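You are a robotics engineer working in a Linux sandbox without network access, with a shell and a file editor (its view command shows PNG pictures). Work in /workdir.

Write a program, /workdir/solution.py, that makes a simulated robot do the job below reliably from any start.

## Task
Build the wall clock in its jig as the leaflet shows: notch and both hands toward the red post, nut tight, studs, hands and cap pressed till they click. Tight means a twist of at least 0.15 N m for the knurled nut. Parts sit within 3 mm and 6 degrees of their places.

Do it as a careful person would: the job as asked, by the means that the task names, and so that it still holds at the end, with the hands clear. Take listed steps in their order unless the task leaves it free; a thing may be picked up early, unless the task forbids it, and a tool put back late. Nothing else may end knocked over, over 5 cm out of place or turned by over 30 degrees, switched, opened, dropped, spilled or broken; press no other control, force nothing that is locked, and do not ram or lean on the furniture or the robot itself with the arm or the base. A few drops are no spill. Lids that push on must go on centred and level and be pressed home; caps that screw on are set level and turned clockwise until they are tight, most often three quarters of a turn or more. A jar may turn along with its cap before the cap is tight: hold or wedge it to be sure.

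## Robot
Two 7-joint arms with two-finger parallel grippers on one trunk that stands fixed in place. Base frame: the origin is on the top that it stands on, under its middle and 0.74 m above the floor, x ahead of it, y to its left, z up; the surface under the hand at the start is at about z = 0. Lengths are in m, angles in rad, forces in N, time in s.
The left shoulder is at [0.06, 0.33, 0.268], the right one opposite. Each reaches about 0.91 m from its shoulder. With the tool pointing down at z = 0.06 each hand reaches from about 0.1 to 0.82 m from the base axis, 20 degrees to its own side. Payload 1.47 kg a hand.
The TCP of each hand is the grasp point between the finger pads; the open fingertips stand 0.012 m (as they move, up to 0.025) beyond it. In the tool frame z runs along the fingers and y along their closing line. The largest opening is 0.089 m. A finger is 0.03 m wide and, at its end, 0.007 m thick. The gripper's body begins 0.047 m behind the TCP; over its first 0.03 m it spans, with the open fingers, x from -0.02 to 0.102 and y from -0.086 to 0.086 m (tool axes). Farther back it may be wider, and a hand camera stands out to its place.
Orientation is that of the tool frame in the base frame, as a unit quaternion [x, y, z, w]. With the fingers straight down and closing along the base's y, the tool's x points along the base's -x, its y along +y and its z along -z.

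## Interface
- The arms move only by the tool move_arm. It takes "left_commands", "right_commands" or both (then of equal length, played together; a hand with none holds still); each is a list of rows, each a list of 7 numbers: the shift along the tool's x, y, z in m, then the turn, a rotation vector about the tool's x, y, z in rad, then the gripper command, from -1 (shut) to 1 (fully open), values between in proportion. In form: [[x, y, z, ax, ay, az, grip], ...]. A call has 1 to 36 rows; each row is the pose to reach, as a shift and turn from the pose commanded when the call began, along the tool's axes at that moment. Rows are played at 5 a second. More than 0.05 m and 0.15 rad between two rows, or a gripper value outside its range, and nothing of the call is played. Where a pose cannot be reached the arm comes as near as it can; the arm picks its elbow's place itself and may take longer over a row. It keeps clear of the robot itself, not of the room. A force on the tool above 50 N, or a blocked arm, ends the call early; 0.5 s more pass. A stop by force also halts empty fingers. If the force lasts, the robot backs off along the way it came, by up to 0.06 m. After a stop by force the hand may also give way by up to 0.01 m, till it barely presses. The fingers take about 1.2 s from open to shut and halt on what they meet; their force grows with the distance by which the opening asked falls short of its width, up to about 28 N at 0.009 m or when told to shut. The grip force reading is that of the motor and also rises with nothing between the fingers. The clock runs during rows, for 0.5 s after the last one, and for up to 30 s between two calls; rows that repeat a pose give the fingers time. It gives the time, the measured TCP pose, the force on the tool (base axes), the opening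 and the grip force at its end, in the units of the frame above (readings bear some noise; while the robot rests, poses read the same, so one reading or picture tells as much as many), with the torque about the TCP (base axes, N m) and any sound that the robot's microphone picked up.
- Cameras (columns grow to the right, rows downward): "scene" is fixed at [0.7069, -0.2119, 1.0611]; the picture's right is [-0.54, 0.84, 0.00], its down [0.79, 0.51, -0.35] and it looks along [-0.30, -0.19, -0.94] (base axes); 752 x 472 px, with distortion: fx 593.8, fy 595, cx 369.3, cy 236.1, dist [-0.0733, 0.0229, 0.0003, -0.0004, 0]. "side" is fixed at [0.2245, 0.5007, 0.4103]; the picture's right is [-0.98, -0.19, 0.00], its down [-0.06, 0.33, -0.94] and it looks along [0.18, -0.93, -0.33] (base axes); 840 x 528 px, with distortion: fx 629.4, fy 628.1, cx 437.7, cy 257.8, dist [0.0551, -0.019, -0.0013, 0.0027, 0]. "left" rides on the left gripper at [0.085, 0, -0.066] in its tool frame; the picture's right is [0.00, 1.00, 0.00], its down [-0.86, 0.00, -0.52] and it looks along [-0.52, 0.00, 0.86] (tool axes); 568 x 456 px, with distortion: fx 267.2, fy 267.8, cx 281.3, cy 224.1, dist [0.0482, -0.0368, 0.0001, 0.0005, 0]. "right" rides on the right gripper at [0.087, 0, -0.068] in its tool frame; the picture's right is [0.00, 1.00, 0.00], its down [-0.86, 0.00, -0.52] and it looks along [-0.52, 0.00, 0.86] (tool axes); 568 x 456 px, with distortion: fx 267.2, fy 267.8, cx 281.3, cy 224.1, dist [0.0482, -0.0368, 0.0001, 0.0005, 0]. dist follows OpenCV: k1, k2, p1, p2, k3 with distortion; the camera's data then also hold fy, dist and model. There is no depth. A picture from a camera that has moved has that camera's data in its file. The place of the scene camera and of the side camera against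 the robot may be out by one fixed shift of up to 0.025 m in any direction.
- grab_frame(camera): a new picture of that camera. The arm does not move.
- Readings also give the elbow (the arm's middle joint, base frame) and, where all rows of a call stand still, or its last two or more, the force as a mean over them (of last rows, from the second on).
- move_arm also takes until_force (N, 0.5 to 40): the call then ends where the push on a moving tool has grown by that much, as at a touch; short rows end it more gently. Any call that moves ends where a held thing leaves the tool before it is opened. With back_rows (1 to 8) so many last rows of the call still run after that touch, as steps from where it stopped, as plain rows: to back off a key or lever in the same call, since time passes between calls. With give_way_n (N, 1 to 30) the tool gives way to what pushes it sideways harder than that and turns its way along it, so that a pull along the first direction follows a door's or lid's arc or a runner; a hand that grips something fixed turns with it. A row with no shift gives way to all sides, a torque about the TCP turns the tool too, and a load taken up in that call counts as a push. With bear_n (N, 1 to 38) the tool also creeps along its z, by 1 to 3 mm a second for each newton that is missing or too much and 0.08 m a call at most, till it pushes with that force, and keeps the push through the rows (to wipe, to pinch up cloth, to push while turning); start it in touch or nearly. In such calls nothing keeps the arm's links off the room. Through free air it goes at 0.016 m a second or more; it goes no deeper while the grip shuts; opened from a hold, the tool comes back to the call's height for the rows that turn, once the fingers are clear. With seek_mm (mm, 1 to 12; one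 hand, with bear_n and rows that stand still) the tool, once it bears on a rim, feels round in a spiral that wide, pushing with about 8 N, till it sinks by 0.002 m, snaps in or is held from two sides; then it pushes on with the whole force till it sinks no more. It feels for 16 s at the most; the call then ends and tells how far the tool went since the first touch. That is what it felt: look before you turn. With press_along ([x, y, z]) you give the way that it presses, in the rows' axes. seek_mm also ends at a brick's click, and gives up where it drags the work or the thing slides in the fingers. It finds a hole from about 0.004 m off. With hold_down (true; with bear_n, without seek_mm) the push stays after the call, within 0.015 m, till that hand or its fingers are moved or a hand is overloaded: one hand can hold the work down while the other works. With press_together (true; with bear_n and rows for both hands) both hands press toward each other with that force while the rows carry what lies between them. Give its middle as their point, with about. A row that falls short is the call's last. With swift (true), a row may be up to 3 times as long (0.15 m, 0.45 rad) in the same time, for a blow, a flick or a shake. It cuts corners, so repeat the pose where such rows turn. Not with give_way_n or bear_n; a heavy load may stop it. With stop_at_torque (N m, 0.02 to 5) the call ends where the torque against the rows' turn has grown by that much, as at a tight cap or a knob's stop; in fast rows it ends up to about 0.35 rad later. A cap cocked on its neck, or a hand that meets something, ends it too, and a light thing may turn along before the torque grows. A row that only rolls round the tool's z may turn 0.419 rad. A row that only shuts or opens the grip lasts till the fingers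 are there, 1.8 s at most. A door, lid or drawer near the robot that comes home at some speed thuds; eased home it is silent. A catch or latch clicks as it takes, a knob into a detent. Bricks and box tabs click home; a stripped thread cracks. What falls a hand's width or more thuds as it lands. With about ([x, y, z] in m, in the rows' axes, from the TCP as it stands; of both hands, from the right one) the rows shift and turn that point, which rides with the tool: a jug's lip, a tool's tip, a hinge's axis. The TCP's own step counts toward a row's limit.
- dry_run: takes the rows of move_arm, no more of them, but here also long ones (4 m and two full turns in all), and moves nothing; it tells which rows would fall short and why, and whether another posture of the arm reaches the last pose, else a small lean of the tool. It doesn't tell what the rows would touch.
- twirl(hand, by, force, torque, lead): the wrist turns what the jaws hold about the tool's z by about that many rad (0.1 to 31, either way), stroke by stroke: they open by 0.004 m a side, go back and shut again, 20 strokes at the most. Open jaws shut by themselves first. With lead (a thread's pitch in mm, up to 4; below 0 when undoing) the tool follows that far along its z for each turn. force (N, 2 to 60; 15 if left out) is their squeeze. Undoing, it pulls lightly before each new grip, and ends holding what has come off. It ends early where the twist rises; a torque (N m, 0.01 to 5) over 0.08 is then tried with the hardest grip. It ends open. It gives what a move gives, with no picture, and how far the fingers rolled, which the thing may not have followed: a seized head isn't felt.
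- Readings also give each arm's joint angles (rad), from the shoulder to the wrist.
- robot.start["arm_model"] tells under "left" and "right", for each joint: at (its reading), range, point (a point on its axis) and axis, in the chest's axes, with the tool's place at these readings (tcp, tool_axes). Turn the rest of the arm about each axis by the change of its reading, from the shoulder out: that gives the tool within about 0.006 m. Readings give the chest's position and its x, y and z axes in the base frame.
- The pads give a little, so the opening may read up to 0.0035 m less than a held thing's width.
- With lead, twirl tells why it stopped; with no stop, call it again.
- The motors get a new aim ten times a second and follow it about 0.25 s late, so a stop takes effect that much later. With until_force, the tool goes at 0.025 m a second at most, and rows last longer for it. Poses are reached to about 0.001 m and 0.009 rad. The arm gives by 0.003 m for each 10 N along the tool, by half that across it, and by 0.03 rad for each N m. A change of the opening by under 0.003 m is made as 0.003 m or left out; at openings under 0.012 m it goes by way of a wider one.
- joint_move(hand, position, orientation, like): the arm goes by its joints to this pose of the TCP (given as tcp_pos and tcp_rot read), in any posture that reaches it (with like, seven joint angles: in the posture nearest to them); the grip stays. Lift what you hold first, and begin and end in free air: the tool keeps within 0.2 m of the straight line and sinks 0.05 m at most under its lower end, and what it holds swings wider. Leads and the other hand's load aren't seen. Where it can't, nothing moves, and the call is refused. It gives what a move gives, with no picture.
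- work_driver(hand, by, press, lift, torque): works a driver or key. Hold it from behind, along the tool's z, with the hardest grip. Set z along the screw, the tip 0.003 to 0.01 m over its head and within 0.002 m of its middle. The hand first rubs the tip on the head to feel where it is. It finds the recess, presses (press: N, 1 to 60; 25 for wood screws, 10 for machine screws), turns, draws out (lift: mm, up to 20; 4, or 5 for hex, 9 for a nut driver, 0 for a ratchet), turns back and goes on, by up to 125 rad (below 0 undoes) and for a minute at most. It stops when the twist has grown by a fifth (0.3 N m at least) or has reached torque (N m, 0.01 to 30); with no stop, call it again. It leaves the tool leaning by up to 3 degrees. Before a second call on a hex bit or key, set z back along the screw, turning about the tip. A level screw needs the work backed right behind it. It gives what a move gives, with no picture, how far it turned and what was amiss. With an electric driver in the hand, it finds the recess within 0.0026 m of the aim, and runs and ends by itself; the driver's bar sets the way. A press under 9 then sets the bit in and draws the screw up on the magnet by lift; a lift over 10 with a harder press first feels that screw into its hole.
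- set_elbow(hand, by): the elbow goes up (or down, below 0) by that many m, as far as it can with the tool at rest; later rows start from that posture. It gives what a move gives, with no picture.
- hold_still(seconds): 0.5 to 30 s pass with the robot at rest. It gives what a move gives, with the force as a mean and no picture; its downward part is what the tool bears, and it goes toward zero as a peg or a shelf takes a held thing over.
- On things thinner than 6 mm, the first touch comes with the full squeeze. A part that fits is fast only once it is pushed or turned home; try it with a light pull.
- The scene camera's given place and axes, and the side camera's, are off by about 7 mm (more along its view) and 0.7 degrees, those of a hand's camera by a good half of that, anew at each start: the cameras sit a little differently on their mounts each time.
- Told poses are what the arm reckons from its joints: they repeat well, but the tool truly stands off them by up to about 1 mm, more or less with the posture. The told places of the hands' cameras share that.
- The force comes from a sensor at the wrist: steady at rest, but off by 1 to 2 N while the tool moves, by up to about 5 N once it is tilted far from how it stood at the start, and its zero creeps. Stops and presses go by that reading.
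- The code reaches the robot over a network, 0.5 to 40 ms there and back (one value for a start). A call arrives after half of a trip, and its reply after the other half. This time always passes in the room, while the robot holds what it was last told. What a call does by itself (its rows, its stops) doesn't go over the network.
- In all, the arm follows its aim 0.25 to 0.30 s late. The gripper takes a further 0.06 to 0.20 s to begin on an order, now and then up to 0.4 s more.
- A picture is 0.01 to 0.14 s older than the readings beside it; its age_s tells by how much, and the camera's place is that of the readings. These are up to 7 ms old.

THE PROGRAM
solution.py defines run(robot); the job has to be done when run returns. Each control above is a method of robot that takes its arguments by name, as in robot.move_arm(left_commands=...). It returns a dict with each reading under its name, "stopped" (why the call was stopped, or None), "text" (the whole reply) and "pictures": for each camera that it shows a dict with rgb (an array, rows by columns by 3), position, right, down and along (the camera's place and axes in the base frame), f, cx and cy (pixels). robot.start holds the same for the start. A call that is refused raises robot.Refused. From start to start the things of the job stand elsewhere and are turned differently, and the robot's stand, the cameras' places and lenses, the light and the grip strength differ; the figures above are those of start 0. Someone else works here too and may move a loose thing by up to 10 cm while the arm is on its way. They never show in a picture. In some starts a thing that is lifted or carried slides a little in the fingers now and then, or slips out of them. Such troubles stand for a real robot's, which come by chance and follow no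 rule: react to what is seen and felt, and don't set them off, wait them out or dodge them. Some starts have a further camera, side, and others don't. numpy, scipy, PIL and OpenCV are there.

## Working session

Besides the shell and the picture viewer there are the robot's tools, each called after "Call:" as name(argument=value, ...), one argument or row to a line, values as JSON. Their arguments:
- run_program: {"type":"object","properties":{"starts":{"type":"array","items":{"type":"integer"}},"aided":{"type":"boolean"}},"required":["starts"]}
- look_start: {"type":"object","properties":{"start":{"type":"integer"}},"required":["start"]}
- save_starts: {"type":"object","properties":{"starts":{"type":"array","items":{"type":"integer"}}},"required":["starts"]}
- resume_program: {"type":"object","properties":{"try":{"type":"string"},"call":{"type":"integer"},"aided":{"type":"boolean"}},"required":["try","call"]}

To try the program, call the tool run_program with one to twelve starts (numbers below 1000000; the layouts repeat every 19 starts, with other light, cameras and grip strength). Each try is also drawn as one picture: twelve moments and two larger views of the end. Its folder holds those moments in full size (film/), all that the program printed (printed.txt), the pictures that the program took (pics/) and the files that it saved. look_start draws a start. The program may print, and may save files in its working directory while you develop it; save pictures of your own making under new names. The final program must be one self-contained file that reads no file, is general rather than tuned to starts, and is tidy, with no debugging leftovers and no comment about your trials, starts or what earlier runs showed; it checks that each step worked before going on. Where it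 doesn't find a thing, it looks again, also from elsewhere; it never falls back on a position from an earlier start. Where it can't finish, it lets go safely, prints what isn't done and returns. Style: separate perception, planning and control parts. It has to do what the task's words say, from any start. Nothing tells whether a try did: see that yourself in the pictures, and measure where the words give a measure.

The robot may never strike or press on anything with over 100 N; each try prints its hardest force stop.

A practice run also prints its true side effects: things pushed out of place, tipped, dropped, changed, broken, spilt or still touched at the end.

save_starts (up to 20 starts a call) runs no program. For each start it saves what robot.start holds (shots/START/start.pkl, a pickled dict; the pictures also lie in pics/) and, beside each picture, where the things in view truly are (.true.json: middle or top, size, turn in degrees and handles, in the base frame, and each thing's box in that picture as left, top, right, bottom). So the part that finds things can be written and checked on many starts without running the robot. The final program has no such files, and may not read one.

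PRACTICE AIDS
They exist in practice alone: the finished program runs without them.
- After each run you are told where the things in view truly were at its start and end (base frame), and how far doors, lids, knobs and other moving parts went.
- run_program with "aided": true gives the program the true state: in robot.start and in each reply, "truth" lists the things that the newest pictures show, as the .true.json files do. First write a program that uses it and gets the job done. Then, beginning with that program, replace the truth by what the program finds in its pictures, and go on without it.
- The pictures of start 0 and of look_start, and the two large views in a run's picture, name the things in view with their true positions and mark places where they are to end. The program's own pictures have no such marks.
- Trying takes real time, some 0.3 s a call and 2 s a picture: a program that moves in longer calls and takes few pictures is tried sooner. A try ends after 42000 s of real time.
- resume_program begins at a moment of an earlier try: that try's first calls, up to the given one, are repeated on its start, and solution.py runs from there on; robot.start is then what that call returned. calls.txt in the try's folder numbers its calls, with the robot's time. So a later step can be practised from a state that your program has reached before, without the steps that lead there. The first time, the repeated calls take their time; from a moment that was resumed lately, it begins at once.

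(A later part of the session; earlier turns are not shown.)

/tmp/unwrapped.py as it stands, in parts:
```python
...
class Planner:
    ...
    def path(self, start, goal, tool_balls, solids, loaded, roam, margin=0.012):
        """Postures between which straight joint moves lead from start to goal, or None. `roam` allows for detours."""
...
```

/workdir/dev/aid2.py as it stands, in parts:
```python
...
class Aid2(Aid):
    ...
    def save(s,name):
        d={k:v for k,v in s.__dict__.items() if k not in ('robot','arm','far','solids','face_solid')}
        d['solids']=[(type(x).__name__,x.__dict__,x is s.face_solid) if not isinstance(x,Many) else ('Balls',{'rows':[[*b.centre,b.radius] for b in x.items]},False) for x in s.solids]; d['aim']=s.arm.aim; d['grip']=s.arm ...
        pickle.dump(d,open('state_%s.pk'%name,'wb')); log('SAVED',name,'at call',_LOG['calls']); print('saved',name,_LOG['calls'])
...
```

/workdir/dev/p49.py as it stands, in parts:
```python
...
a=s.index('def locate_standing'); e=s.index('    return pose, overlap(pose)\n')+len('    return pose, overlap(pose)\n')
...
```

Call:
run_program(
  starts=[311,312],
)

```text
start 311: the program ran to its end; ended at 1319 s after 862 calls; force stops 0; side effects: none; picture: runs/085_start311/film.png
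truly, at the start (base frame, m): steel hanger middle [0.205, 0.104, 0.023], turned 135.0 degrees; rubber washer middle [0.335, 0.232, 0.024], turned -135.0 degrees; poured clock face middle [0.505, 0.538, 0.043], turned -166.0 degrees; brass washer middle [0.298, 0.196, 0.023], turned -135.0 degrees; knurled nut middle [0.26, -0.014, 0.005], turned -105.0 degrees; hour stud middle [0.131, 0.217, 0.006], turned 160.0 degrees; hour stud middle [0.372, 0.307, 0.016], turned -104.0 degrees; hour stud middle [0.072, 0.043, 0.006], turned -67.0 degrees; hour stud middle [0.069, 0.088, 0.006], turned -66.0 degrees; short hour hand middle [0.357, 0.173, 0.026], turned 135.0 degrees; long minute hand middle [0.271, 0.089, 0.026], turned 135.0 degrees; white cap middle [0.28, 0.349, 0.006], turned -16.0 degrees; clock movement middle [0.428, 0.322, 0.075], turned -135.0 degrees; drying stand middle [0.505, 0.537, 0.02], turned -166.0 degrees; leaflet middle [0.613, 0.092, 0.133], turned -141.0 degrees; parts board middle [0.268, 0.158, 0.011], turned -135.0 degrees
truly, at the end (base frame, m): steel hanger middle [0.442, 0.306, 0.062], turned -135.0 degrees; rubber washer middle [0.428, 0.322, 0.064], turned -105.0 degrees; poured clock face middle [0.428, 0.322, 0.068], turned -135.0 degrees; brass washer middle [0.427, 0.321, 0.072], turned -106.0 degrees; knurled nut middle [0.428, 0.321, 0.078], turned -78.0 degrees; hour stud middle [0.484, 0.265, 0.074], turned 69.0 degrees; hour stud middle [0.484, 0.378, 0.074], turned 89.0 degrees; hour stud middle [0.371, 0.265, 0.074], turned 139.0 degrees; hour stud middle [0.371, 0.378, 0.074], turned 69.0 degrees; short hour hand middle [0.439, 0.31, 0.089], turned -135.0 degrees; long minute hand middle [0.446, 0.303, 0.096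], turned -135.0 degrees; white cap middle [0.428, 0.321, 0.106], turned 89.0 degrees; clock movement middle [0.428, 0.321, 0.075], turned -135.0 degrees; parts board middle [0.268, 0.158, 0.011], turned -135.0 degrees; drying stand middle [0.505, 0.537, 0.02], turned -166.0 degrees; leaflet middle [0.613, 0.092, 0.133], turned -141.0 degrees

start 312: the program ran to its end; ended at 1254 s after 790 calls; force stops 0; side effects: none; picture: runs/085_start312/film.png
truly, at the start (base frame, m): steel hanger middle [0.247, -0.15, 0.023], turned 44.0 degrees; rubber washer middle [0.374, -0.282, 0.024], turned 134.0 degrees; poured clock face middle [0.705, -0.591, 0.043], turned 164.0 degrees; brass washer middle [0.338, -0.245, 0.023], turned 134.0 degrees; knurled nut middle [0.386, -0.487, 0.005], turned -50.0 degrees; hour stud middle [0.33, -0.008, 0.006], turned -160.0 degrees; hour stud middle [0.55, -0.127, 0.006], turned 176.0 degrees; hour stud middle [0.464, -0.273, 0.006], turned -153.0 degrees; hour stud middle [0.315, -0.444, 0.006], turned 32.0 degrees; short hour hand middle [0.315, -0.302, 0.026], turned 44.0 degrees; long minute hand middle [0.232, -0.216, 0.026], turned 44.0 degrees; white cap middle [0.292, -0.198, 0.02], turned -23.0 degrees; leaflet middle [0.232, -0.573, 0.133], turned 132.0 degrees; clock movement middle [0.499, -0.392, 0.075], turned 135.0 degrees; parts board middle [0.301, -0.213, 0.011], turned 134.0 degrees; drying stand middle [0.705, -0.591, 0.02], turned 164.0 degrees
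truly, at the end (base frame, m): steel hanger middle [0.484, -0.407, 0.062], turned 134.0 degrees; rubber washer middle [0.499, -0.392, 0.064], turned 103.0 degrees; poured clock face middle [0.499, -0.391, 0.068], turned 135.0 degrees; brass washer middle [0.499, -0.392, 0.072], turned 134.0 degrees; knurled nut middle [0.499, -0.392, 0.078], turned -54.0 degrees; hour stud middle [0.556, -0.447, 0.074], turned 90.0 degrees; hour stud middle [0.442, -0.448, 0.074], turned 92.0 degrees; hour stud middle [0.442, -0.335, 0.074], turned 98.0 degrees; hour stud middle [0.555, -0.334, 0.074], turned 94.0 degrees; short hour hand middle [0.487, -0.403, 0.089], turned 135.0 degrees; long minute hand middle [0.48, -0.411, 0.096], turned 135.0 degrees; white cap middle [0.499, -0.392, 0.106], turned -69.0 degrees; clock movement middle [0.499, -0.392, 0.075], turned 135.0 degrees; leaflet middle [0.232, -0.573, 0.133], turned 132.0 degrees; parts board middle [0.301, -0.214, 0.011], turned 134.0 degrees; drying stand middle [0.705, -0.591, 0.02], turned 164.0 degrees
```

```bash
cd /workdir; grep -n "DBG\|_LOG\|log(" solution.py | cut -c1-140; cmp solution.py dev/final_7.py && echo same; cat runs/085_*/printed.txt; ls runs | tail -4
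```

```text
948:    tone = np.log(cv2.GaussianBlur(view.image, (0, 0), 0.6) + 4)
1077:        edge, inner, outer, hole = np.log(sample(view.image, view.project(spots))[..., 0] + 20)
1100:    cue = np.log(colours[..., 2] + 10)
1109:    redness = np.log((colours[..., 0] + 10) / (colours[..., 1] + 10))
1117:    red, green, blue = np.moveaxis(np.log((colours + 10) / (ground + 10.0)), -1, 0)
1119:    redness = np.log((colours[..., 0] + 10) / (colours[..., 1] + 10))
1127:    down, across = np.gradient(np.log(colours + 25), axis=(0, 1))
same
084_start299
084_start308
085_start311
085_start312
```

Call:
run_program(
  starts=[313,314,315,316,319,320,321,322,323,324],
)

```text
start 313: the program ran to its end; ended at 1297 s after 823 calls; force stops 0; side effects: none; picture: runs/086_start313/film.png
truly, at the start (base frame, m): steel hanger middle [0.252, 0.153, 0.023], turned 135.0 degrees; rubber washer middle [0.382, 0.283, 0.024], turned -135.0 degrees; poured clock face middle [0.648, 0.531, 0.043], turned -147.0 degrees; brass washer middle [0.345, 0.246, 0.023], turned -135.0 degrees; knurled nut middle [0.4, 0.068, 0.005], turned -66.0 degrees; hour stud middle [0.199, 0.371, 0.006], turned -149.0 degrees; hour stud middle [0.39, 0.459, 0.006], turned -170.0 degrees; hour stud middle [0.173, 0.094, 0.006], turned -155.0 degrees; hour stud middle [0.591, 0.254, 0.006], turned 99.0 degrees; short hour hand middle [0.403, 0.224, 0.026], turned 135.0 degrees; long minute hand middle [0.319, 0.139, 0.026], turned 135.0 degrees; white cap middle [0.468, 0.108, 0.006], turned -77.0 degrees; clock movement middle [0.499, 0.392, 0.075], turned -135.0 degrees; leaflet middle [0.64, 0.091, 0.133], turned -135.0 degrees; parts board middle [0.315, 0.209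, 0.011], turned -135.0 degrees; drying stand middle [0.648, 0.53, 0.02], turned -147.0 degrees
truly, at the end (base frame, m): steel hanger middle [0.513, 0.378, 0.062], turned -136.0 degrees; rubber washer middle [0.499, 0.393, 0.064], turned -106.0 degrees; poured clock face middle [0.498, 0.393, 0.068], turned -135.0 degrees; brass washer middle [0.498, 0.392, 0.072], turned -106.0 degrees; knurled nut middle [0.498, 0.393, 0.078], turned -39.0 degrees; hour stud middle [0.442, 0.45, 0.074], turned 79.0 degrees; hour stud middle [0.555, 0.336, 0.074], turned -107.0 degrees; hour stud middle [0.555, 0.45, 0.074], turned 91.0 degrees; hour stud middle [0.442, 0.336, 0.074], turned 128.0 degrees; short hour hand middle [0.51, 0.381, 0.089], turned -135.0 degrees; long minute hand middle [0.517, 0.374, 0.096], turned -135.0 degrees; white cap middle [0.498, 0.393, 0.106], turned -32.0 degrees; clock movement middle [0.498, 0.393, 0.075], turned -135.0 degrees; drying stand middle [0.648, 0.53, 0.02], turned -147.0 degrees; parts board middle [0.315, 0.209, 0.011], turned -135.0 degrees; leaflet middle [0.64, 0.091, 0.133], turned -135.0 degrees

start 314: the program ran to its end; ended at 1341 s after 843 calls; force stops 0; side effects: none; picture: runs/086_start314/film.png
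truly, at the start (base frame, m): steel hanger middle [0.297, -0.101, 0.023], turned 19.0 degrees; rubber washer middle [0.357, -0.274, 0.024], turned 109.0 degrees; poured clock face middle [0.697, -0.592, 0.043], turned 160.0 degrees; brass washer middle [0.34, -0.225, 0.023], turned 109.0 degrees; knurled nut middle [0.576, -0.333, 0.005], turned -109.0 degrees; hour stud middle [0.52, -0.472, 0.016], turned 61.0 degrees; hour stud middle [0.536, -0.408, 0.016], turned 153.0 degrees; hour stud middle [0.231, -0.309, 0.006], turned -144.0 degrees; hour stud middle [0.521, -0.257, 0.006], turned -173.0 degrees; short hour hand middle [0.295, -0.268, 0.026], turned 19.0 degrees; long minute hand middle [0.255, -0.154, 0.026], turned 19.0 degrees; white cap middle [0.568, -0.472, 0.006], turned 41.0 degrees; clock movement middle [0.463, -0.428, 0.075], turned 135.0 degrees; leaflet middle [0.278, -0.676, 0.133], turned 148.0 degrees; parts board middle [0.32, -0.181, 0.011], turned 109.0 degrees
truly, at the end (base frame, m): steel hanger middle [0.448, -0.442, 0.062], turned 135.0 degrees; rubber washer middle [0.463, -0.427, 0.064], turned 74.0 degrees; poured clock face middle [0.462, -0.428, 0.069], turned 135.0 degrees; brass washer middle [0.463, -0.427, 0.072], turned 73.0 degrees; knurled nut middle [0.463, -0.428, 0.078], turned -139.0 degrees; hour stud middle [0.405, -0.371, 0.074], turned 91.0 degrees; hour stud middle [0.406, -0.485, 0.074], turned 73.0 degrees; hour stud middle [0.518, -0.371, 0.074], turned 90.0 degrees; hour stud middle [0.519, -0.484, 0.074], turned 85.0 degrees; short hour hand middle [0.451, -0.439, 0.089], turned 135.0 degrees; long minute hand middle [0.444, -0.447, 0.096], turned 135.0 degrees; white cap middle [0.463, -0.428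, 0.106], turned 34.0 degrees; clock movement middle [0.463, -0.428, 0.075], turned 135.0 degrees; leaflet middle [0.278, -0.676, 0.133], turned 148.0 degrees; parts board middle [0.32, -0.181, 0.011], turned 109.0 degrees; drying stand middle [0.697, -0.592, 0.02], turned 160.0 degrees

start 315: the program ran to its end; ended at 1292 s after 802 calls; force stops 0; side effects: none; picture: runs/086_start315/film.png
truly, at the start (base frame, m): steel hanger middle [0.139, 0.2, 0.023], turned 131.0 degrees; rubber washer middle [0.278, 0.319, 0.024], turned -139.0 degrees; poured clock face middle [0.587, 0.592, 0.043], turned -113.0 degrees; brass washer middle [0.239, 0.285, 0.023], turned -139.0 degrees; knurled nut middle [0.566, 0.334, 0.005], turned -67.0 degrees; hour stud middle [0.036, 0.135, 0.006], turned -98.0 degrees; hour stud middle [0.32, 0.063, 0.006], turned 173.0 degrees; hour stud middle [0.482, 0.204, 0.006], turned -30.0 degrees; hour stud middle [0.384, 0.212, 0.006], turned 172.0 degrees; short hour hand middle [0.295, 0.259, 0.026], turned 131.0 degrees; long minute hand middle [0.204, 0.18, 0.026], turned 131.0 degrees; white cap middle [0.288, 0.479, 0.006], turned 161.0 degrees; clock movement middle [0.428, 0.393, 0.075], turned -135.0 degrees; leaflet middle [0.574, 0.118, 0.133], turned -136.0 degrees; parts board middle [0.206, 0.25, 0.011], turned -139.0 degrees
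truly, at the end (base frame, m): steel hanger middle [0.442, 0.377, 0.062], turned -135.0 degrees; rubber washer middle [0.426, 0.393, 0.064], turned -13.0 degrees; poured clock face middle [0.428, 0.393, 0.068], turned -135.0 degrees; brass washer middle [0.427, 0.392, 0.072], turned 2.0 degrees; knurled nut middle [0.427, 0.393, 0.078], turned -75.0 degrees; hour stud middle [0.484, 0.336, 0.074], turned 86.0 degrees; hour stud middle [0.371, 0.337, 0.074], turned 106.0 degrees; hour stud middle [0.484, 0.449, 0.074], turned 64.0 degrees; hour stud middle [0.371, 0.45, 0.074], turned 96.0 degrees; short hour hand middle [0.439, 0.381, 0.089], turned -135.0 degrees; long minute hand middle [0.446, 0.374, 0.096], turned -135.0 degrees; white cap middle [0.427, 0.393, 0.106], turned 146.0 degrees; clock movement middle [0.427, 0.393, 0.075], turned -135.0 degrees; parts board middle [0.206, 0.25, 0.011], turned -139.0 degrees; leaflet middle [0.574, 0.118, 0.133], turned -136.0 degrees; drying stand middle [0.587, 0.592, 0.02], turned -113.0 degrees

start 316: the program ran to its end; ended at 1295 s after 812 calls; force stops 0; side effects: none; picture: runs/086_start316/film.png
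truly, at the start (base frame, m): steel hanger middle [0.26, -0.146, 0.023], turned 45.0 degrees; rubber washer middle [0.389, -0.276, 0.024], turned 135.0 degrees; poured clock face middle [0.674, -0.614, 0.043], turned 169.0 degrees; brass washer middle [0.352, -0.239, 0.023], turned 135.0 degrees; knurled nut middle [0.297, -0.383, 0.005], turned -118.0 degrees; hour stud middle [0.185, -0.069, 0.006], turned 63.0 degrees; hour stud middle [0.176, -0.108, 0.006], turned 161.0 degrees; hour stud middle [0.261, -0.361, 0.006], turned -6.0 degrees; hour stud middle [0.451, -0.279, 0.006], turned -154.0 degrees; short hour hand middle [0.33, -0.297, 0.026], turned 45.0 degrees; long minute hand middle [0.245, -0.212, 0.026], turned 45.0 degrees; white cap middle [0.292, -0.111, 0.02], turned -104.0 degrees; clock movement middle [0.499, -0.392, 0.075], turned 135.0 degrees; leaflet middle [0.325, -0.64, 0.133], turned 132.0 degrees; parts board middle [0.315, -0.209, 0.011], turned 135.0 degrees
truly, at the end (base frame, m): steel hanger middle [0.484, -0.407, 0.062], turned 134.0 degrees; rubber washer middle [0.498, -0.392, 0.064], turned 105.0 degrees; poured clock face middle [0.498, -0.393, 0.068], turned 135.0 degrees; brass washer middle [0.498, -0.392, 0.072], turned 130.0 degrees; knurled nut middle [0.498, -0.392, 0.078], turned 118.0 degrees; hour stud middle [0.555, -0.336, 0.074], turned 90.0 degrees; hour stud middle [0.442, -0.336, 0.074], turned 95.0 degrees; hour stud middle [0.554, -0.45, 0.074], turned 87.0 degrees; hour stud middle [0.441, -0.449, 0.074], turned 64.0 degrees; short hour hand middle [0.486, -0.404, 0.089], turned 135.0 degrees; long minute hand middle [0.479, -0.411, 0.096], turned 136.0 degrees; white cap middle [0.498, -0.392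, 0.106], turned -150.0 degrees; clock movement middle [0.498, -0.392, 0.075], turned 135.0 degrees; parts board middle [0.315, -0.209, 0.011], turned 135.0 degrees; leaflet middle [0.325, -0.64, 0.133], turned 132.0 degrees; drying stand middle [0.674, -0.614, 0.02], turned 169.0 degrees

start 319: the program ran to its end; ended at 1661 s after 1070 calls; force stops 0; side effects: none; picture: runs/086_start319/film.png
truly, at the start (base frame, m): steel hanger middle [0.237, -0.195, 0.023], turned 38.0 degrees; rubber washer middle [0.349, -0.339, 0.024], turned 128.0 degrees; poured clock face middle [0.673, -0.604, 0.043], turned 100.0 degrees; brass washer middle [0.317, -0.298, 0.023], turned 128.0 degrees; knurled nut middle [0.182, -0.339, 0.005], turned -138.0 degrees; hour stud middle [0.432, -0.343, 0.006], turned 112.0 degrees; hour stud middle [0.473, -0.53, 0.006], turned -35.0 degrees; hour stud middle [0.466, -0.08, 0.006], turned 55.0 degrees; hour stud middle [0.527, -0.224, 0.006], turned -79.0 degrees; short hour hand middle [0.288, -0.354, 0.026], turned 38.0 degrees; long minute hand middle [0.214, -0.259, 0.026], turned 38.0 degrees; white cap middle [0.289, -0.276, 0.02], turned 179.0 degrees; clock movement middle [0.463, -0.428, 0.075], turned 135.0 degrees; leaflet middle [0.374, -0.705, 0.133], turned 128.0 degrees; parts board middle [0.284, -0.264, 0.011], turned 128.0 degrees
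truly, at the end (base frame, m): steel hanger middle [0.449, -0.443, 0.062], turned 134.0 degrees; rubber washer middle [0.464, -0.428, 0.064], turned 104.0 degrees; poured clock face middle [0.464, -0.428, 0.068], turned 135.0 degrees; brass washer middle [0.464, -0.428, 0.072], turned 104.0 degrees; knurled nut middle [0.464, -0.428, 0.078], turned -142.0 degrees; hour stud middle [0.52, -0.485, 0.074], turned 108.0 degrees; hour stud middle [0.521, -0.372, 0.074], turned 143.0 degrees; hour stud middle [0.407, -0.484, 0.074], turned 85.0 degrees; hour stud middle [0.408, -0.371, 0.074], turned 92.0 degrees; short hour hand middle [0.452, -0.439, 0.089], turned 135.0 degrees; long minute hand middle [0.445, -0.447, 0.096], turned 136.0 degrees; white cap middle [0.464, -0.428, 0.106], turned 120.0 degrees; clock movement middle [0.464, -0.428, 0.075], turned 135.0 degrees; parts board middle [0.284, -0.264, 0.011], turned 128.0 degrees; leaflet middle [0.374, -0.705, 0.133], turned 128.0 degrees; drying stand middle [0.673, -0.604, 0.02], turned 100.0 degrees

start 320: the program ran to its end; ended at 1299 s after 810 calls; force stops 0; side effects: none; picture: runs/086_start320/film.png
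truly, at the start (base frame, m): steel hanger middle [0.228, 0.187, 0.023], turned 139.0 degrees; rubber washer middle [0.348, 0.325, 0.024], turned -131.0 degrees; poured clock face middle [0.593, 0.708, 0.043], turned -114.0 degrees; brass washer middle [0.314, 0.286, 0.023], turned -131.0 degrees; knurled nut middle [0.384, 0.518, 0.005], turned -153.0 degrees; hour stud middle [0.395, 0.363, 0.006], turned 67.0 degrees; hour stud middle [0.405, 0.436, 0.006], turned 112.0 degrees; hour stud middle [0.237, 0.432, 0.006], turned -22.0 degrees; hour stud middle [0.429, 0.135, 0.006], turned 62.0 degrees; short hour hand middle [0.373, 0.268, 0.026], turned 139.0 degrees; long minute hand middle [0.295, 0.177, 0.026], turned 139.0 degrees; white cap middle [0.17, 0.365, 0.006], turned -127.0 degrees; clock movement middle [0.498, 0.463, 0.075], turned -135.0 degrees; drying stand middle [0.593, 0.708, 0.02], turned -114.0 degrees; parts board middle [0.286, 0.246, 0.011], turned -131.0 degrees
truly, at the end (base frame, m): steel hanger middle [0.513, 0.448, 0.062], turned -136.0 degrees; rubber washer middle [0.498, 0.463, 0.064], turned -116.0 degrees; poured clock face middle [0.498, 0.463, 0.068], turned -135.0 degrees; brass washer middle [0.498, 0.463, 0.072], turned -107.0 degrees; knurled nut middle [0.498, 0.463, 0.078], turned 172.0 degrees; hour stud middle [0.442, 0.407, 0.074], turned 146.0 degrees; hour stud middle [0.441, 0.52, 0.074], turned 57.0 degrees; hour stud middle [0.555, 0.407, 0.074], turned -82.0 degrees; hour stud middle [0.554, 0.52, 0.074], turned -83.0 degrees; short hour hand middle [0.509, 0.452, 0.089], turned -135.0 degrees; long minute hand middle [0.516, 0.445, 0.096], turned -135.0 degrees; white cap middle [0.498, 0.463, 0.106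], turned -157.0 degrees; clock movement middle [0.498, 0.463, 0.075], turned -135.0 degrees; drying stand middle [0.593, 0.708, 0.02], turned -114.0 degrees; parts board middle [0.286, 0.246, 0.011], turned -131.0 degrees; leaflet middle [0.759, 0.27, 0.133], turned -143.0 degrees

start 321: the program ran to its end; ended at 1401 s after 897 calls; force stops 0; side effects: none; picture: runs/086_start321/film.png
truly, at the start (base frame, m): steel hanger middle [0.189, -0.146, 0.023], turned 45.0 degrees; rubber washer middle [0.318, -0.276, 0.024], turned 135.0 degrees; poured clock face middle [0.645, -0.452, 0.043], turned 171.0 degrees; brass washer middle [0.281, -0.239, 0.023], turned 135.0 degrees; knurled nut middle [0.218, -0.308, 0.012], turned -19.0 degrees; hour stud middle [0.524, -0.327, 0.006], turned -161.0 degrees; hour stud middle [0.382, -0.458, 0.016], turned 86.0 degrees; hour stud middle [0.113, -0.25, 0.006], turned 24.0 degrees; hour stud middle [0.472, -0.128, 0.006], turned 107.0 degrees; short hour hand middle [0.259, -0.297, 0.026], turned 45.0 degrees; long minute hand middle [0.174, -0.212, 0.026], turned 45.0 degrees; white cap middle [0.364, -0.029, 0.006], turned 36.0 degrees; leaflet middle [0.22, -0.601, 0.133], turned 133.0 degrees; clock movement middle [0.428, -0.392, 0.075], turned 135.0 degrees; parts board middle [0.244, -0.209, 0.011], turned 135.0 degrees
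truly, at the end (base frame, m): steel hanger middle [0.413, -0.407, 0.062], turned 134.0 degrees; rubber washer middle [0.427, -0.393, 0.064], turned 135.0 degrees; poured clock face middle [0.428, -0.394, 0.068], turned 135.0 degrees; brass washer middle [0.427, -0.394, 0.072], turned -15.0 degrees; knurled nut middle [0.428, -0.393, 0.078], turned 7.0 degrees; hour stud middle [0.484, -0.451, 0.074], turned 102.0 degrees; hour stud middle [0.372, -0.337, 0.074], turned 91.0 degrees; hour stud middle [0.485, -0.338, 0.074], turned 52.0 degrees; hour stud middle [0.371, -0.45, 0.074], turned 78.0 degrees; short hour hand middle [0.416, -0.405, 0.089], turned 135.0 degrees; long minute hand middle [0.409, -0.412, 0.096], turned 136.0 degrees; white cap middle [0.428, -0.393, 0.106], turned -9.0 degrees; clock movement middle [0.428, -0.393, 0.075], turned 135.0 degrees; drying stand middle [0.645, -0.452, 0.02], turned 171.0 degrees; parts board middle [0.244, -0.209, 0.011], turned 135.0 degrees; leaflet middle [0.22, -0.601, 0.133], turned 133.0 degrees

start 322: the program ran to its end; ended at 1239 s after 785 calls; force stops 0; side effects: none; picture: runs/086_start322/film.png
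truly, at the start (base frame, m): steel hanger middle [0.278, -0.175, 0.023], turned 47.0 degrees; rubber washer middle [0.412, -0.299, 0.024], turned 137.0 degrees; poured clock face middle [0.678, -0.588, 0.043], turned 140.0 degrees; brass washer middle [0.374, -0.263, 0.023], turned 137.0 degrees; knurled nut middle [0.387, -0.377, 0.012], turned 145.0 degrees; hour stud middle [0.248, -0.074, 0.006], turned 101.0 degrees; hour stud middle [0.653, -0.196, 0.006], turned 4.0 degrees; hour stud middle [0.518, -0.097, 0.006], turned -98.0 degrees; hour stud middle [0.297, -0.349, 0.006], turned 119.0 degrees; short hour hand middle [0.354, -0.323, 0.026], turned 47.0 degrees; long minute hand middle [0.266, -0.241, 0.026], turned 47.0 degrees; white cap middle [0.65, -0.394, 0.006], turned 76.0 degrees; clock movement middle [0.534, -0.428, 0.075], turned 135.0 degrees; leaflet middle [0.267, -0.604, 0.133], turned 121.0 degrees; parts board middle [0.335, -0.235, 0.011], turned 137.0 degrees; drying stand middle [0.678, -0.588, 0.02], turned 140.0 degrees
truly, at the end (base frame, m): steel hanger middle [0.518, -0.442, 0.062], turned 135.0 degrees; rubber washer middle [0.533, -0.427, 0.064], turned 135.0 degrees; poured clock face middle [0.534, -0.427, 0.068], turned 135.0 degrees; brass washer middle [0.534, -0.427, 0.072], turned 135.0 degrees; knurled nut middle [0.533, -0.428, 0.078], turned 147.0 degrees; hour stud middle [0.477, -0.371, 0.074], turned 85.0 degrees; hour stud middle [0.59, -0.484, 0.074], turned 88.0 degrees; hour stud middle [0.477, -0.484, 0.074], turned 90.0 degrees; hour stud middle [0.59, -0.371, 0.074], turned 88.0 degrees; short hour hand middle [0.522, -0.439, 0.089], turned 135.0 degrees; long minute hand middle [0.515, -0.446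, 0.096], turned 135.0 degrees; white cap middle [0.533, -0.428, 0.106], turned 76.0 degrees; clock movement middle [0.533, -0.428, 0.075], turned 135.0 degrees; drying stand middle [0.678, -0.588, 0.02], turned 140.0 degrees; parts board middle [0.335, -0.235, 0.011], turned 137.0 degrees; leaflet middle [0.267, -0.604, 0.133], turned 121.0 degrees

start 323: the program ran to its end; ended at 1233 s after 783 calls; force stops 0; side effects: none; picture: runs/086_start323/film.png
truly, at the start (base frame, m): steel hanger middle [0.224, -0.14, 0.023], turned 45.0 degrees; rubber washer middle [0.354, -0.269, 0.024], turned 135.0 degrees; poured clock face middle [0.636, -0.592, 0.043], turned 104.0 degrees; brass washer middle [0.317, -0.233, 0.023], turned 135.0 degrees; knurled nut middle [0.146, -0.051, 0.005], turned 89.0 degrees; hour stud middle [0.417, -0.111, 0.006], turned -117.0 degrees; hour stud middle [0.334, -0.421, 0.006], turned 151.0 degrees; hour stud middle [0.52, -0.253, 0.006], turned 13.0 degrees; hour stud middle [0.257, -0.405, 0.006], turned -51.0 degrees; short hour hand middle [0.295, -0.291, 0.026], turned 45.0 degrees; long minute hand middle [0.21, -0.207, 0.026], turned 45.0 degrees; white cap middle [0.196, -0.318, 0.006], turned 131.0 degrees; clock movement middle [0.463, -0.428, 0.075], turned 135.0 degrees; leaflet middle [0.268, -0.664, 0.133], turned 144.0 degrees; drying stand middle [0.636, -0.592, 0.02], turned 104.0 degrees; parts board middle [0.28, -0.202, 0.011], turned 135.0 degrees
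truly, at the end (base frame, m): steel hanger middle [0.448, -0.443, 0.062], turned 135.0 degrees; rubber washer middle [0.463, -0.427, 0.064], turned 104.0 degrees; poured clock face middle [0.463, -0.428, 0.069], turned 135.0 degrees; brass washer middle [0.463, -0.428, 0.072], turned 104.0 degrees; knurled nut middle [0.463, -0.428, 0.078], turned 3.0 degrees; hour stud middle [0.407, -0.372, 0.074], turned 81.0 degrees; hour stud middle [0.52, -0.372, 0.074], turned 106.0 degrees; hour stud middle [0.406, -0.485, 0.074], turned 76.0 degrees; hour stud middle [0.519, -0.485, 0.074], turned 80.0 degrees; short hour hand middle [0.451, -0.439, 0.089], turned 135.0 degrees; long minute hand middle [0.444, -0.446, 0.096], turned 135.0 degrees; white cap middle [0.463, -0.428, 0.106], turned 122.0 degrees; clock movement middle [0.463, -0.428, 0.075], turned 135.0 degrees; drying stand middle [0.636, -0.592, 0.02], turned 104.0 degrees; leaflet middle [0.268, -0.664, 0.133], turned 144.0 degrees; parts board middle [0.28, -0.202, 0.011], turned 135.0 degrees

start 324: the program ran to its end; ended at 1476 s after 966 calls; force stops 0; side effects: none; picture: runs/086_start324/film.png
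truly, at the start (base frame, m): steel hanger middle [0.229, -0.164, 0.023], turned 42.0 degrees; rubber washer middle [0.352, -0.3, 0.024], turned 132.0 degrees; poured clock face middle [0.731, -0.55, 0.043], turned 132.0 degrees; brass washer middle [0.317, -0.261, 0.023], turned 132.0 degrees; knurled nut middle [0.403, -0.488, 0.005], turned -80.0 degrees; hour stud middle [0.566, -0.3, 0.006], turned -127.0 degrees; hour stud middle [0.283, -0.004, 0.006], turned 178.0 degrees; hour stud middle [0.381, -0.38, 0.006], turned 47.0 degrees; hour stud middle [0.291, -0.107, 0.008], turned 39.0 degrees; short hour hand middle [0.292, -0.318, 0.026], turned 42.0 degrees; long minute hand middle [0.211, -0.229, 0.026], turned 42.0 degrees; white cap middle [0.56, -0.501, 0.006], turned -92.0 degrees; leaflet middle [0.332, -0.659, 0.133], turned 137.0 degrees; clock movement middle [0.499, -0.392, 0.075], turned 135.0 degrees
truly, at the end (base frame, m): steel hanger middle [0.483, -0.408, 0.062], turned 134.0 degrees; rubber washer middle [0.499, -0.393, 0.064], turned 104.0 degrees; poured clock face middle [0.499, -0.393, 0.069], turned 134.0 degrees; brass washer middle [0.498, -0.393, 0.072], turned 104.0 degrees; knurled nut middle [0.498, -0.393, 0.078], turned -59.0 degrees; hour stud middle [0.441, -0.449, 0.074], turned -76.0 degrees; hour stud middle [0.555, -0.45, 0.074], turned 95.0 degrees; hour stud middle [0.443, -0.336, 0.074], turned 98.0 degrees; hour stud middle [0.556, -0.337, 0.074], turned 66.0 degrees; short hour hand middle [0.487, -0.404, 0.089], turned 135.0 degrees; long minute hand middle [0.479, -0.411, 0.096], turned 135.0 degrees; white cap middle [0.498, -0.393, 0.106], turned -107.0 degrees; clock movement middle [0.498, -0.393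, 0.075], turned 135.0 degrees; leaflet middle [0.332, -0.659, 0.133], turned 137.0 degrees; parts board middle [0.281, -0.229, 0.011], turned 132.0 degrees; drying stand middle [0.731, -0.55, 0.02], turned 132.0 degrees
```

```bash
cd /workdir; cmp solution.py dev/final_7.py && echo same; wc -c runs/08[56]_*/printed.txt | tail -13; ls runs/086_start319; head -c 1200 runs/086_start319/calls.txt; echo; cat dev/calls.py
```

```text
same
0 runs/085_start311/printed.txt
0 runs/085_start312/printed.txt
0 runs/086_start313/printed.txt
0 runs/086_start314/printed.txt
0 runs/086_start315/printed.txt
0 runs/086_start316/printed.txt
0 runs/086_start319/printed.txt
0 runs/086_start320/printed.txt
0 runs/086_start321/printed.txt
0 runs/086_start322/printed.txt
0 runs/086_start323/printed.txt
0 runs/086_start324/printed.txt
0 total
calls.txt
film
film.png
pics
printed.txt
solution.py
1 2.3 s joint_move
2 3.5 s joint_move
3 5.1 s move_arm
4 7.0 s joint_move
5 8.0 s hold_still
6 8.0 s grab_frame
7 9.6 s joint_move
8 10.7 s hold_still
9 10.7 s grab_frame
10 12.7 s joint_move
11 13.7 s hold_still
12 13.7 s grab_frame
13 16.4 s joint_move
14 17.4 s hold_still
15 17.4 s grab_frame
16 20.2 s joint_move
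17 21.2 s hold_still
18 21.2 s grab_frame
19 27.5 s joint_move
20 28.5 s hold_still
21 28.6 s grab_frame
22 30.1 s joint_move
23 31.6 s joint_move
24 32.6 s hold_still
25 32.7 s grab_frame
26 35.3 s joint_move
27 37.1 s joint_move
28 39.7 s joint_move
29 40.7 s hold_still
30 40.7 s grab_frame
31 42.9 s joint_move
32 45.0 s joint_move
33 47.1 s joint_move
34 48.1 s hold_still
35 48.2 s grab_frame
36 50.7 s joint_move
37 52.9 s joint_move
38 54.0 s hold_still
39 54.0 s grab_frame
40 56.9 s joint_move
41 57.9 s hold_still
42 58.0 s grab_frame
43 60.1 s joint_move
44 61.1 s hold_still
45 61.1 s grab_frame
46 64.1 s joint_move
47 67.1 s joint_move
48 68.1 s hold_still
49 68.2 s grab_frame
50 70.2 s joint_move
51 72.8 s joint_move
52 74.8 s joint_move
53 75.8 s hold_still
54 75.8 s grab_frame
55 94.6 s joint_move
56 96.1 s joint_move
57 97.5 s joint_move
58 98.5 s hold_still

import sys
L=[l.split() for l in open(f'/workdir/runs/{sys.argv[1]}/calls.txt')]
s=''
for a,b in zip(L,L[1:]):
    n=int(b[0])
    if int(sys.argv[2])<=n<int(sys.argv[3]): s+=(f' [{n}]' if n%10==0 else '')+' '+{'move_arm':'m','joint_move':'J','hold_still':'h','grab_frame':'g','dry_run':'d'}.get(b[3],b[3])+('%.1f'%(float(b[1])-float(a[1])) if b[3] in('move_arm','joint_move') else '')
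print(s)
```

View /workdir/runs/086_start319/film.png

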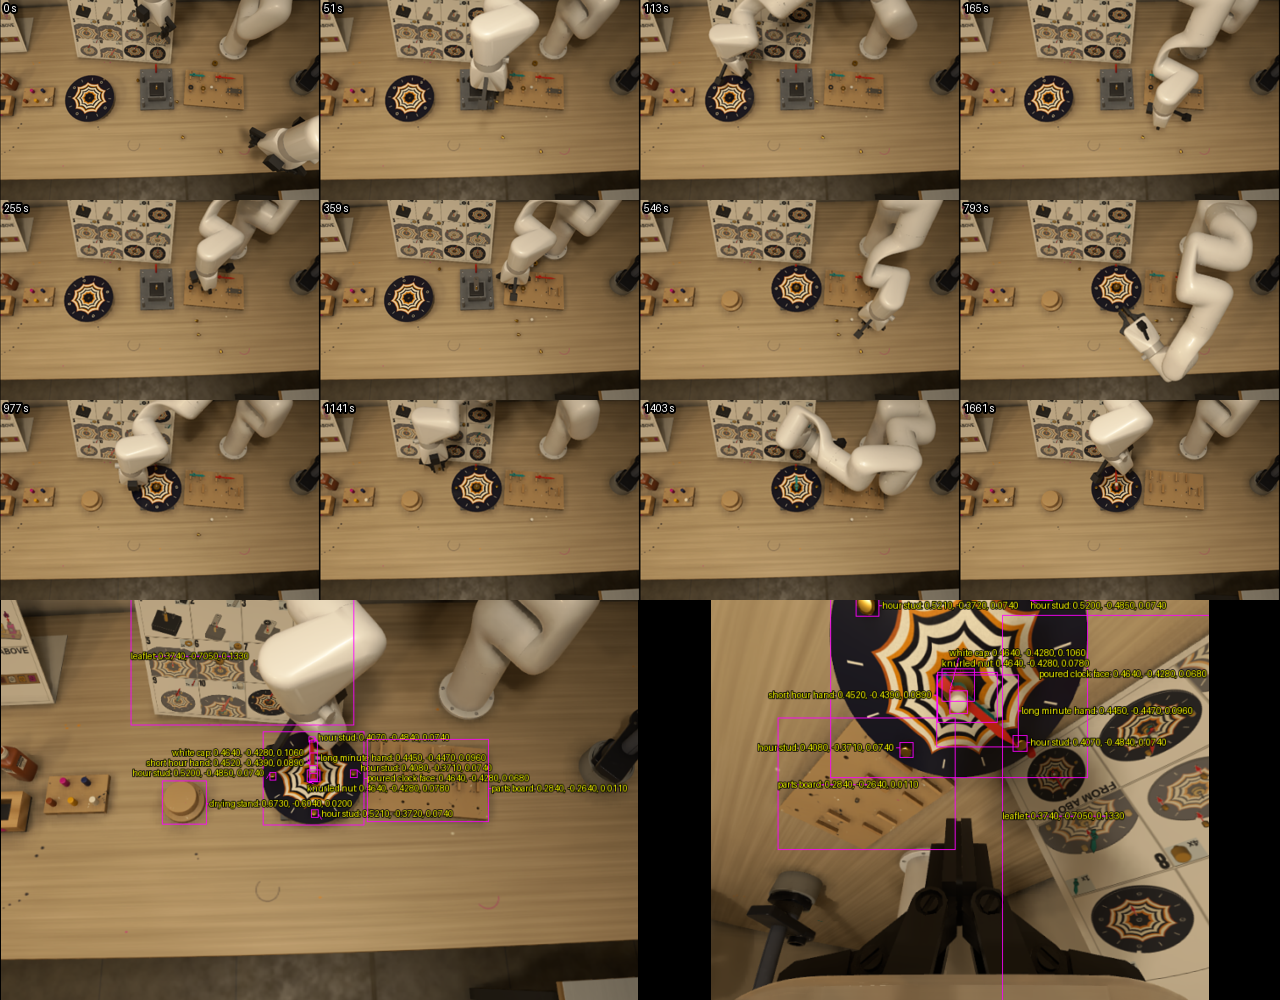

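```bash
cd /workdir && grep -n "wait(" solution.py | cut -c1-110; python3 - <<'EOF'
import glob
for r in sorted(glob.glob('runs/08[356]_*')):
    L=[l.split() for l in open(r+'/calls.txt')]
    hits=[(b[0],round(float(b[1])-float(a[1]),1),c[3]) for a,b,c in zip(L,L[1:],L[2:]) if b[3]=='hold_still' and float(b[1])-float(a[1])>1.85]
    print(r,len(L),hits)
EOF
for r in runs/067_start281 runs/065_start262 runs/077_start300 runs/065_start267 runs/077_start305 runs/065_start264 runs/077_start302; do echo $r $(wc -l < $r/calls.txt); done
```

```text
2266:    def wait(self, seconds=0.6):
2390:        self.arm.wait(0.5)
2481:        arm.wait(0.5)
2507:            arm.wait(1.5)
2866:        rig.arm.wait(0.5)
2923:            arm.wait()
3178:        self.arm.wait(0.5)
3320:        arm.wait(0.5)
3368:                arm.wait(0.5)
runs/083_start317 1078 [('117', 2.0, 'move_arm'), ('119', 2.5, 'move_arm')]
runs/083_start318 878 []
runs/083_start325 905 [('405', 2.1, 'move_arm')]
runs/083_start327 943 [('326', 2.9, 'grab_frame')]
runs/085_start311 856 []
runs/085_start312 788 []
runs/086_start313 823 []
runs/086_start314 843 []
runs/086_start315 795 []
runs/086_start316 806 []
runs/086_start319 1058 [('801', 2.0, 'move_arm'), ('894', 1.9, 'grab_frame')]
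runs/086_start320 808 []
runs/086_start321 888 []
runs/086_start322 782 []
runs/086_start323 777 []
runs/086_start324 961 [('60', 20.3, 'grab_frame'), ('132', 2.0, 'move_arm'), ('710', 2.4, 'grab_frame')]
runs/067_start281 876
runs/065_start262 922
runs/077_start300 893
runs/065_start267 879
runs/077_start305 881
runs/065_start264 883
runs/077_start302 850
```

```bash
cd /workdir && python3 dev/calls.py 086_start319 780 880; echo; python3 dev/calls.py 086_start324 110 200; python3 - <<'EOF'
import glob,os,numpy as np
from PIL import Image, ImageDraw
def sheet(run,call,out,before=2,after=10):
    L=[l.split() for l in open(f'runs/{run}/calls.txt')]
    g=[int(l[0]) for l in L if l[3]=='grab_frame']
    ps=sorted(glob.glob(f'runs/{run}/pics/*.png'))
    print(run,len(g),len(ps),[os.path.basename(p) for p in ps[:7]],os.path.basename(ps[-1]))
sheet('086_start319',801,'a'); sheet('086_start324',132,'b')
EOF
```

```text
 [780] g J2.0 h g m1.4 J5.4 d h g m2.2 [790] h g m1.2 m1.1 m2.2 m1.4 h m0.8 m1.1 m0.8 [800] J2.4 h m1.0 h g J1.7 h g J5.6 h [810] g J1.7 h g J2.0 h g J2.6 J2.1 J1.0 [820] h g m6.9 J2.2 J1.9 d h g m3.4 h [830] g m1.2 m1.2 m1.1 m2.2 m1.6 h m1.8 m0.7 m1.2 [840] m1.4 m5.2 J1.7 J1.9 J1.5 J1.3 J0.9 J0.9 J1.3 d [850] h g m2.7 h g m1.2 m1.2 m1.1 m2.0 m1.1 [860] m1.0 m1.3 m5.1 J4.2 J1.3 J1.7 J1.5 J1.6 J1.4 J1.3 [870] J1.6 d h g m1.7 h g m2.2 h g

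 [110] g J1.9 h g m6.8 J2.5 d h g m2.9 [120] h g m1.3 m1.1 m2.8 m0.7 m1.1 h m0.8 m1.1 [130] m1.0 J3.5 h m1.6 h g J1.3 h g J2.0 [140] h g J2.2 h g J3.8 h g J1.9 h [150] g J3.9 J1.8 h g J1.9 h g m5.5 J1.3 [160] d h g m2.9 h g m1.3 m2.5 m0.8 m1.1 [170] h m0.8 m1.1 m1.0 J2.8 J2.2 J1.8 d m1.8 m2.7 [180] m1.2 m1.1 J1.2 h g J2.0 h g m4.4 J1.3 [190] d h g m2.9 h g m1.2 m1.1 m1.2 m2.6
086_start319 147 151 ['000_left.png', '000_right.png', '000_scene.png', '000_side.png', '007_right.png', '011_right.png', '014_right.png'] 996_right.png
086_start324 142 146 ['000_left.png', '000_right.png', '000_scene.png', '000_side.png', '007_right.png', '010_right.png', '014_right.png'] 987_right.png
```

```bash
cd /workdir && python3 - <<'EOF'
import glob,os,numpy as np
from PIL import Image, ImageDraw
def sheet(run,calls,out):
    L=[l.split() for l in open(f'runs/{run}/calls.txt')]
    g=[int(l[0]) for l in L if l[3]=='grab_frame']
    ps=sorted(glob.glob(f'runs/{run}/pics/*.png'),key=lambda p:int(os.path.basename(p).split('_')[0]))[4:]
    S=Image.new('RGB',(4*400,2*321))
    for i,c in enumerate(calls):
        im=Image.open(ps[g.index(c)]).convert('RGB').resize((400,321)); ImageDraw.Draw(im).text((4,4),str(c),fill=(255,255,0)); S.paste(im,(i%4*400,i//4*321))
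    S.save(out)
sheet('086_start319',[788,791,804,807,810,813,821,830],'view/slip319.png')
sheet('086_start324',[118,121,135,138,141,154,157,165],'view/slip324.png')
EOF
```

```text
(no output)
```

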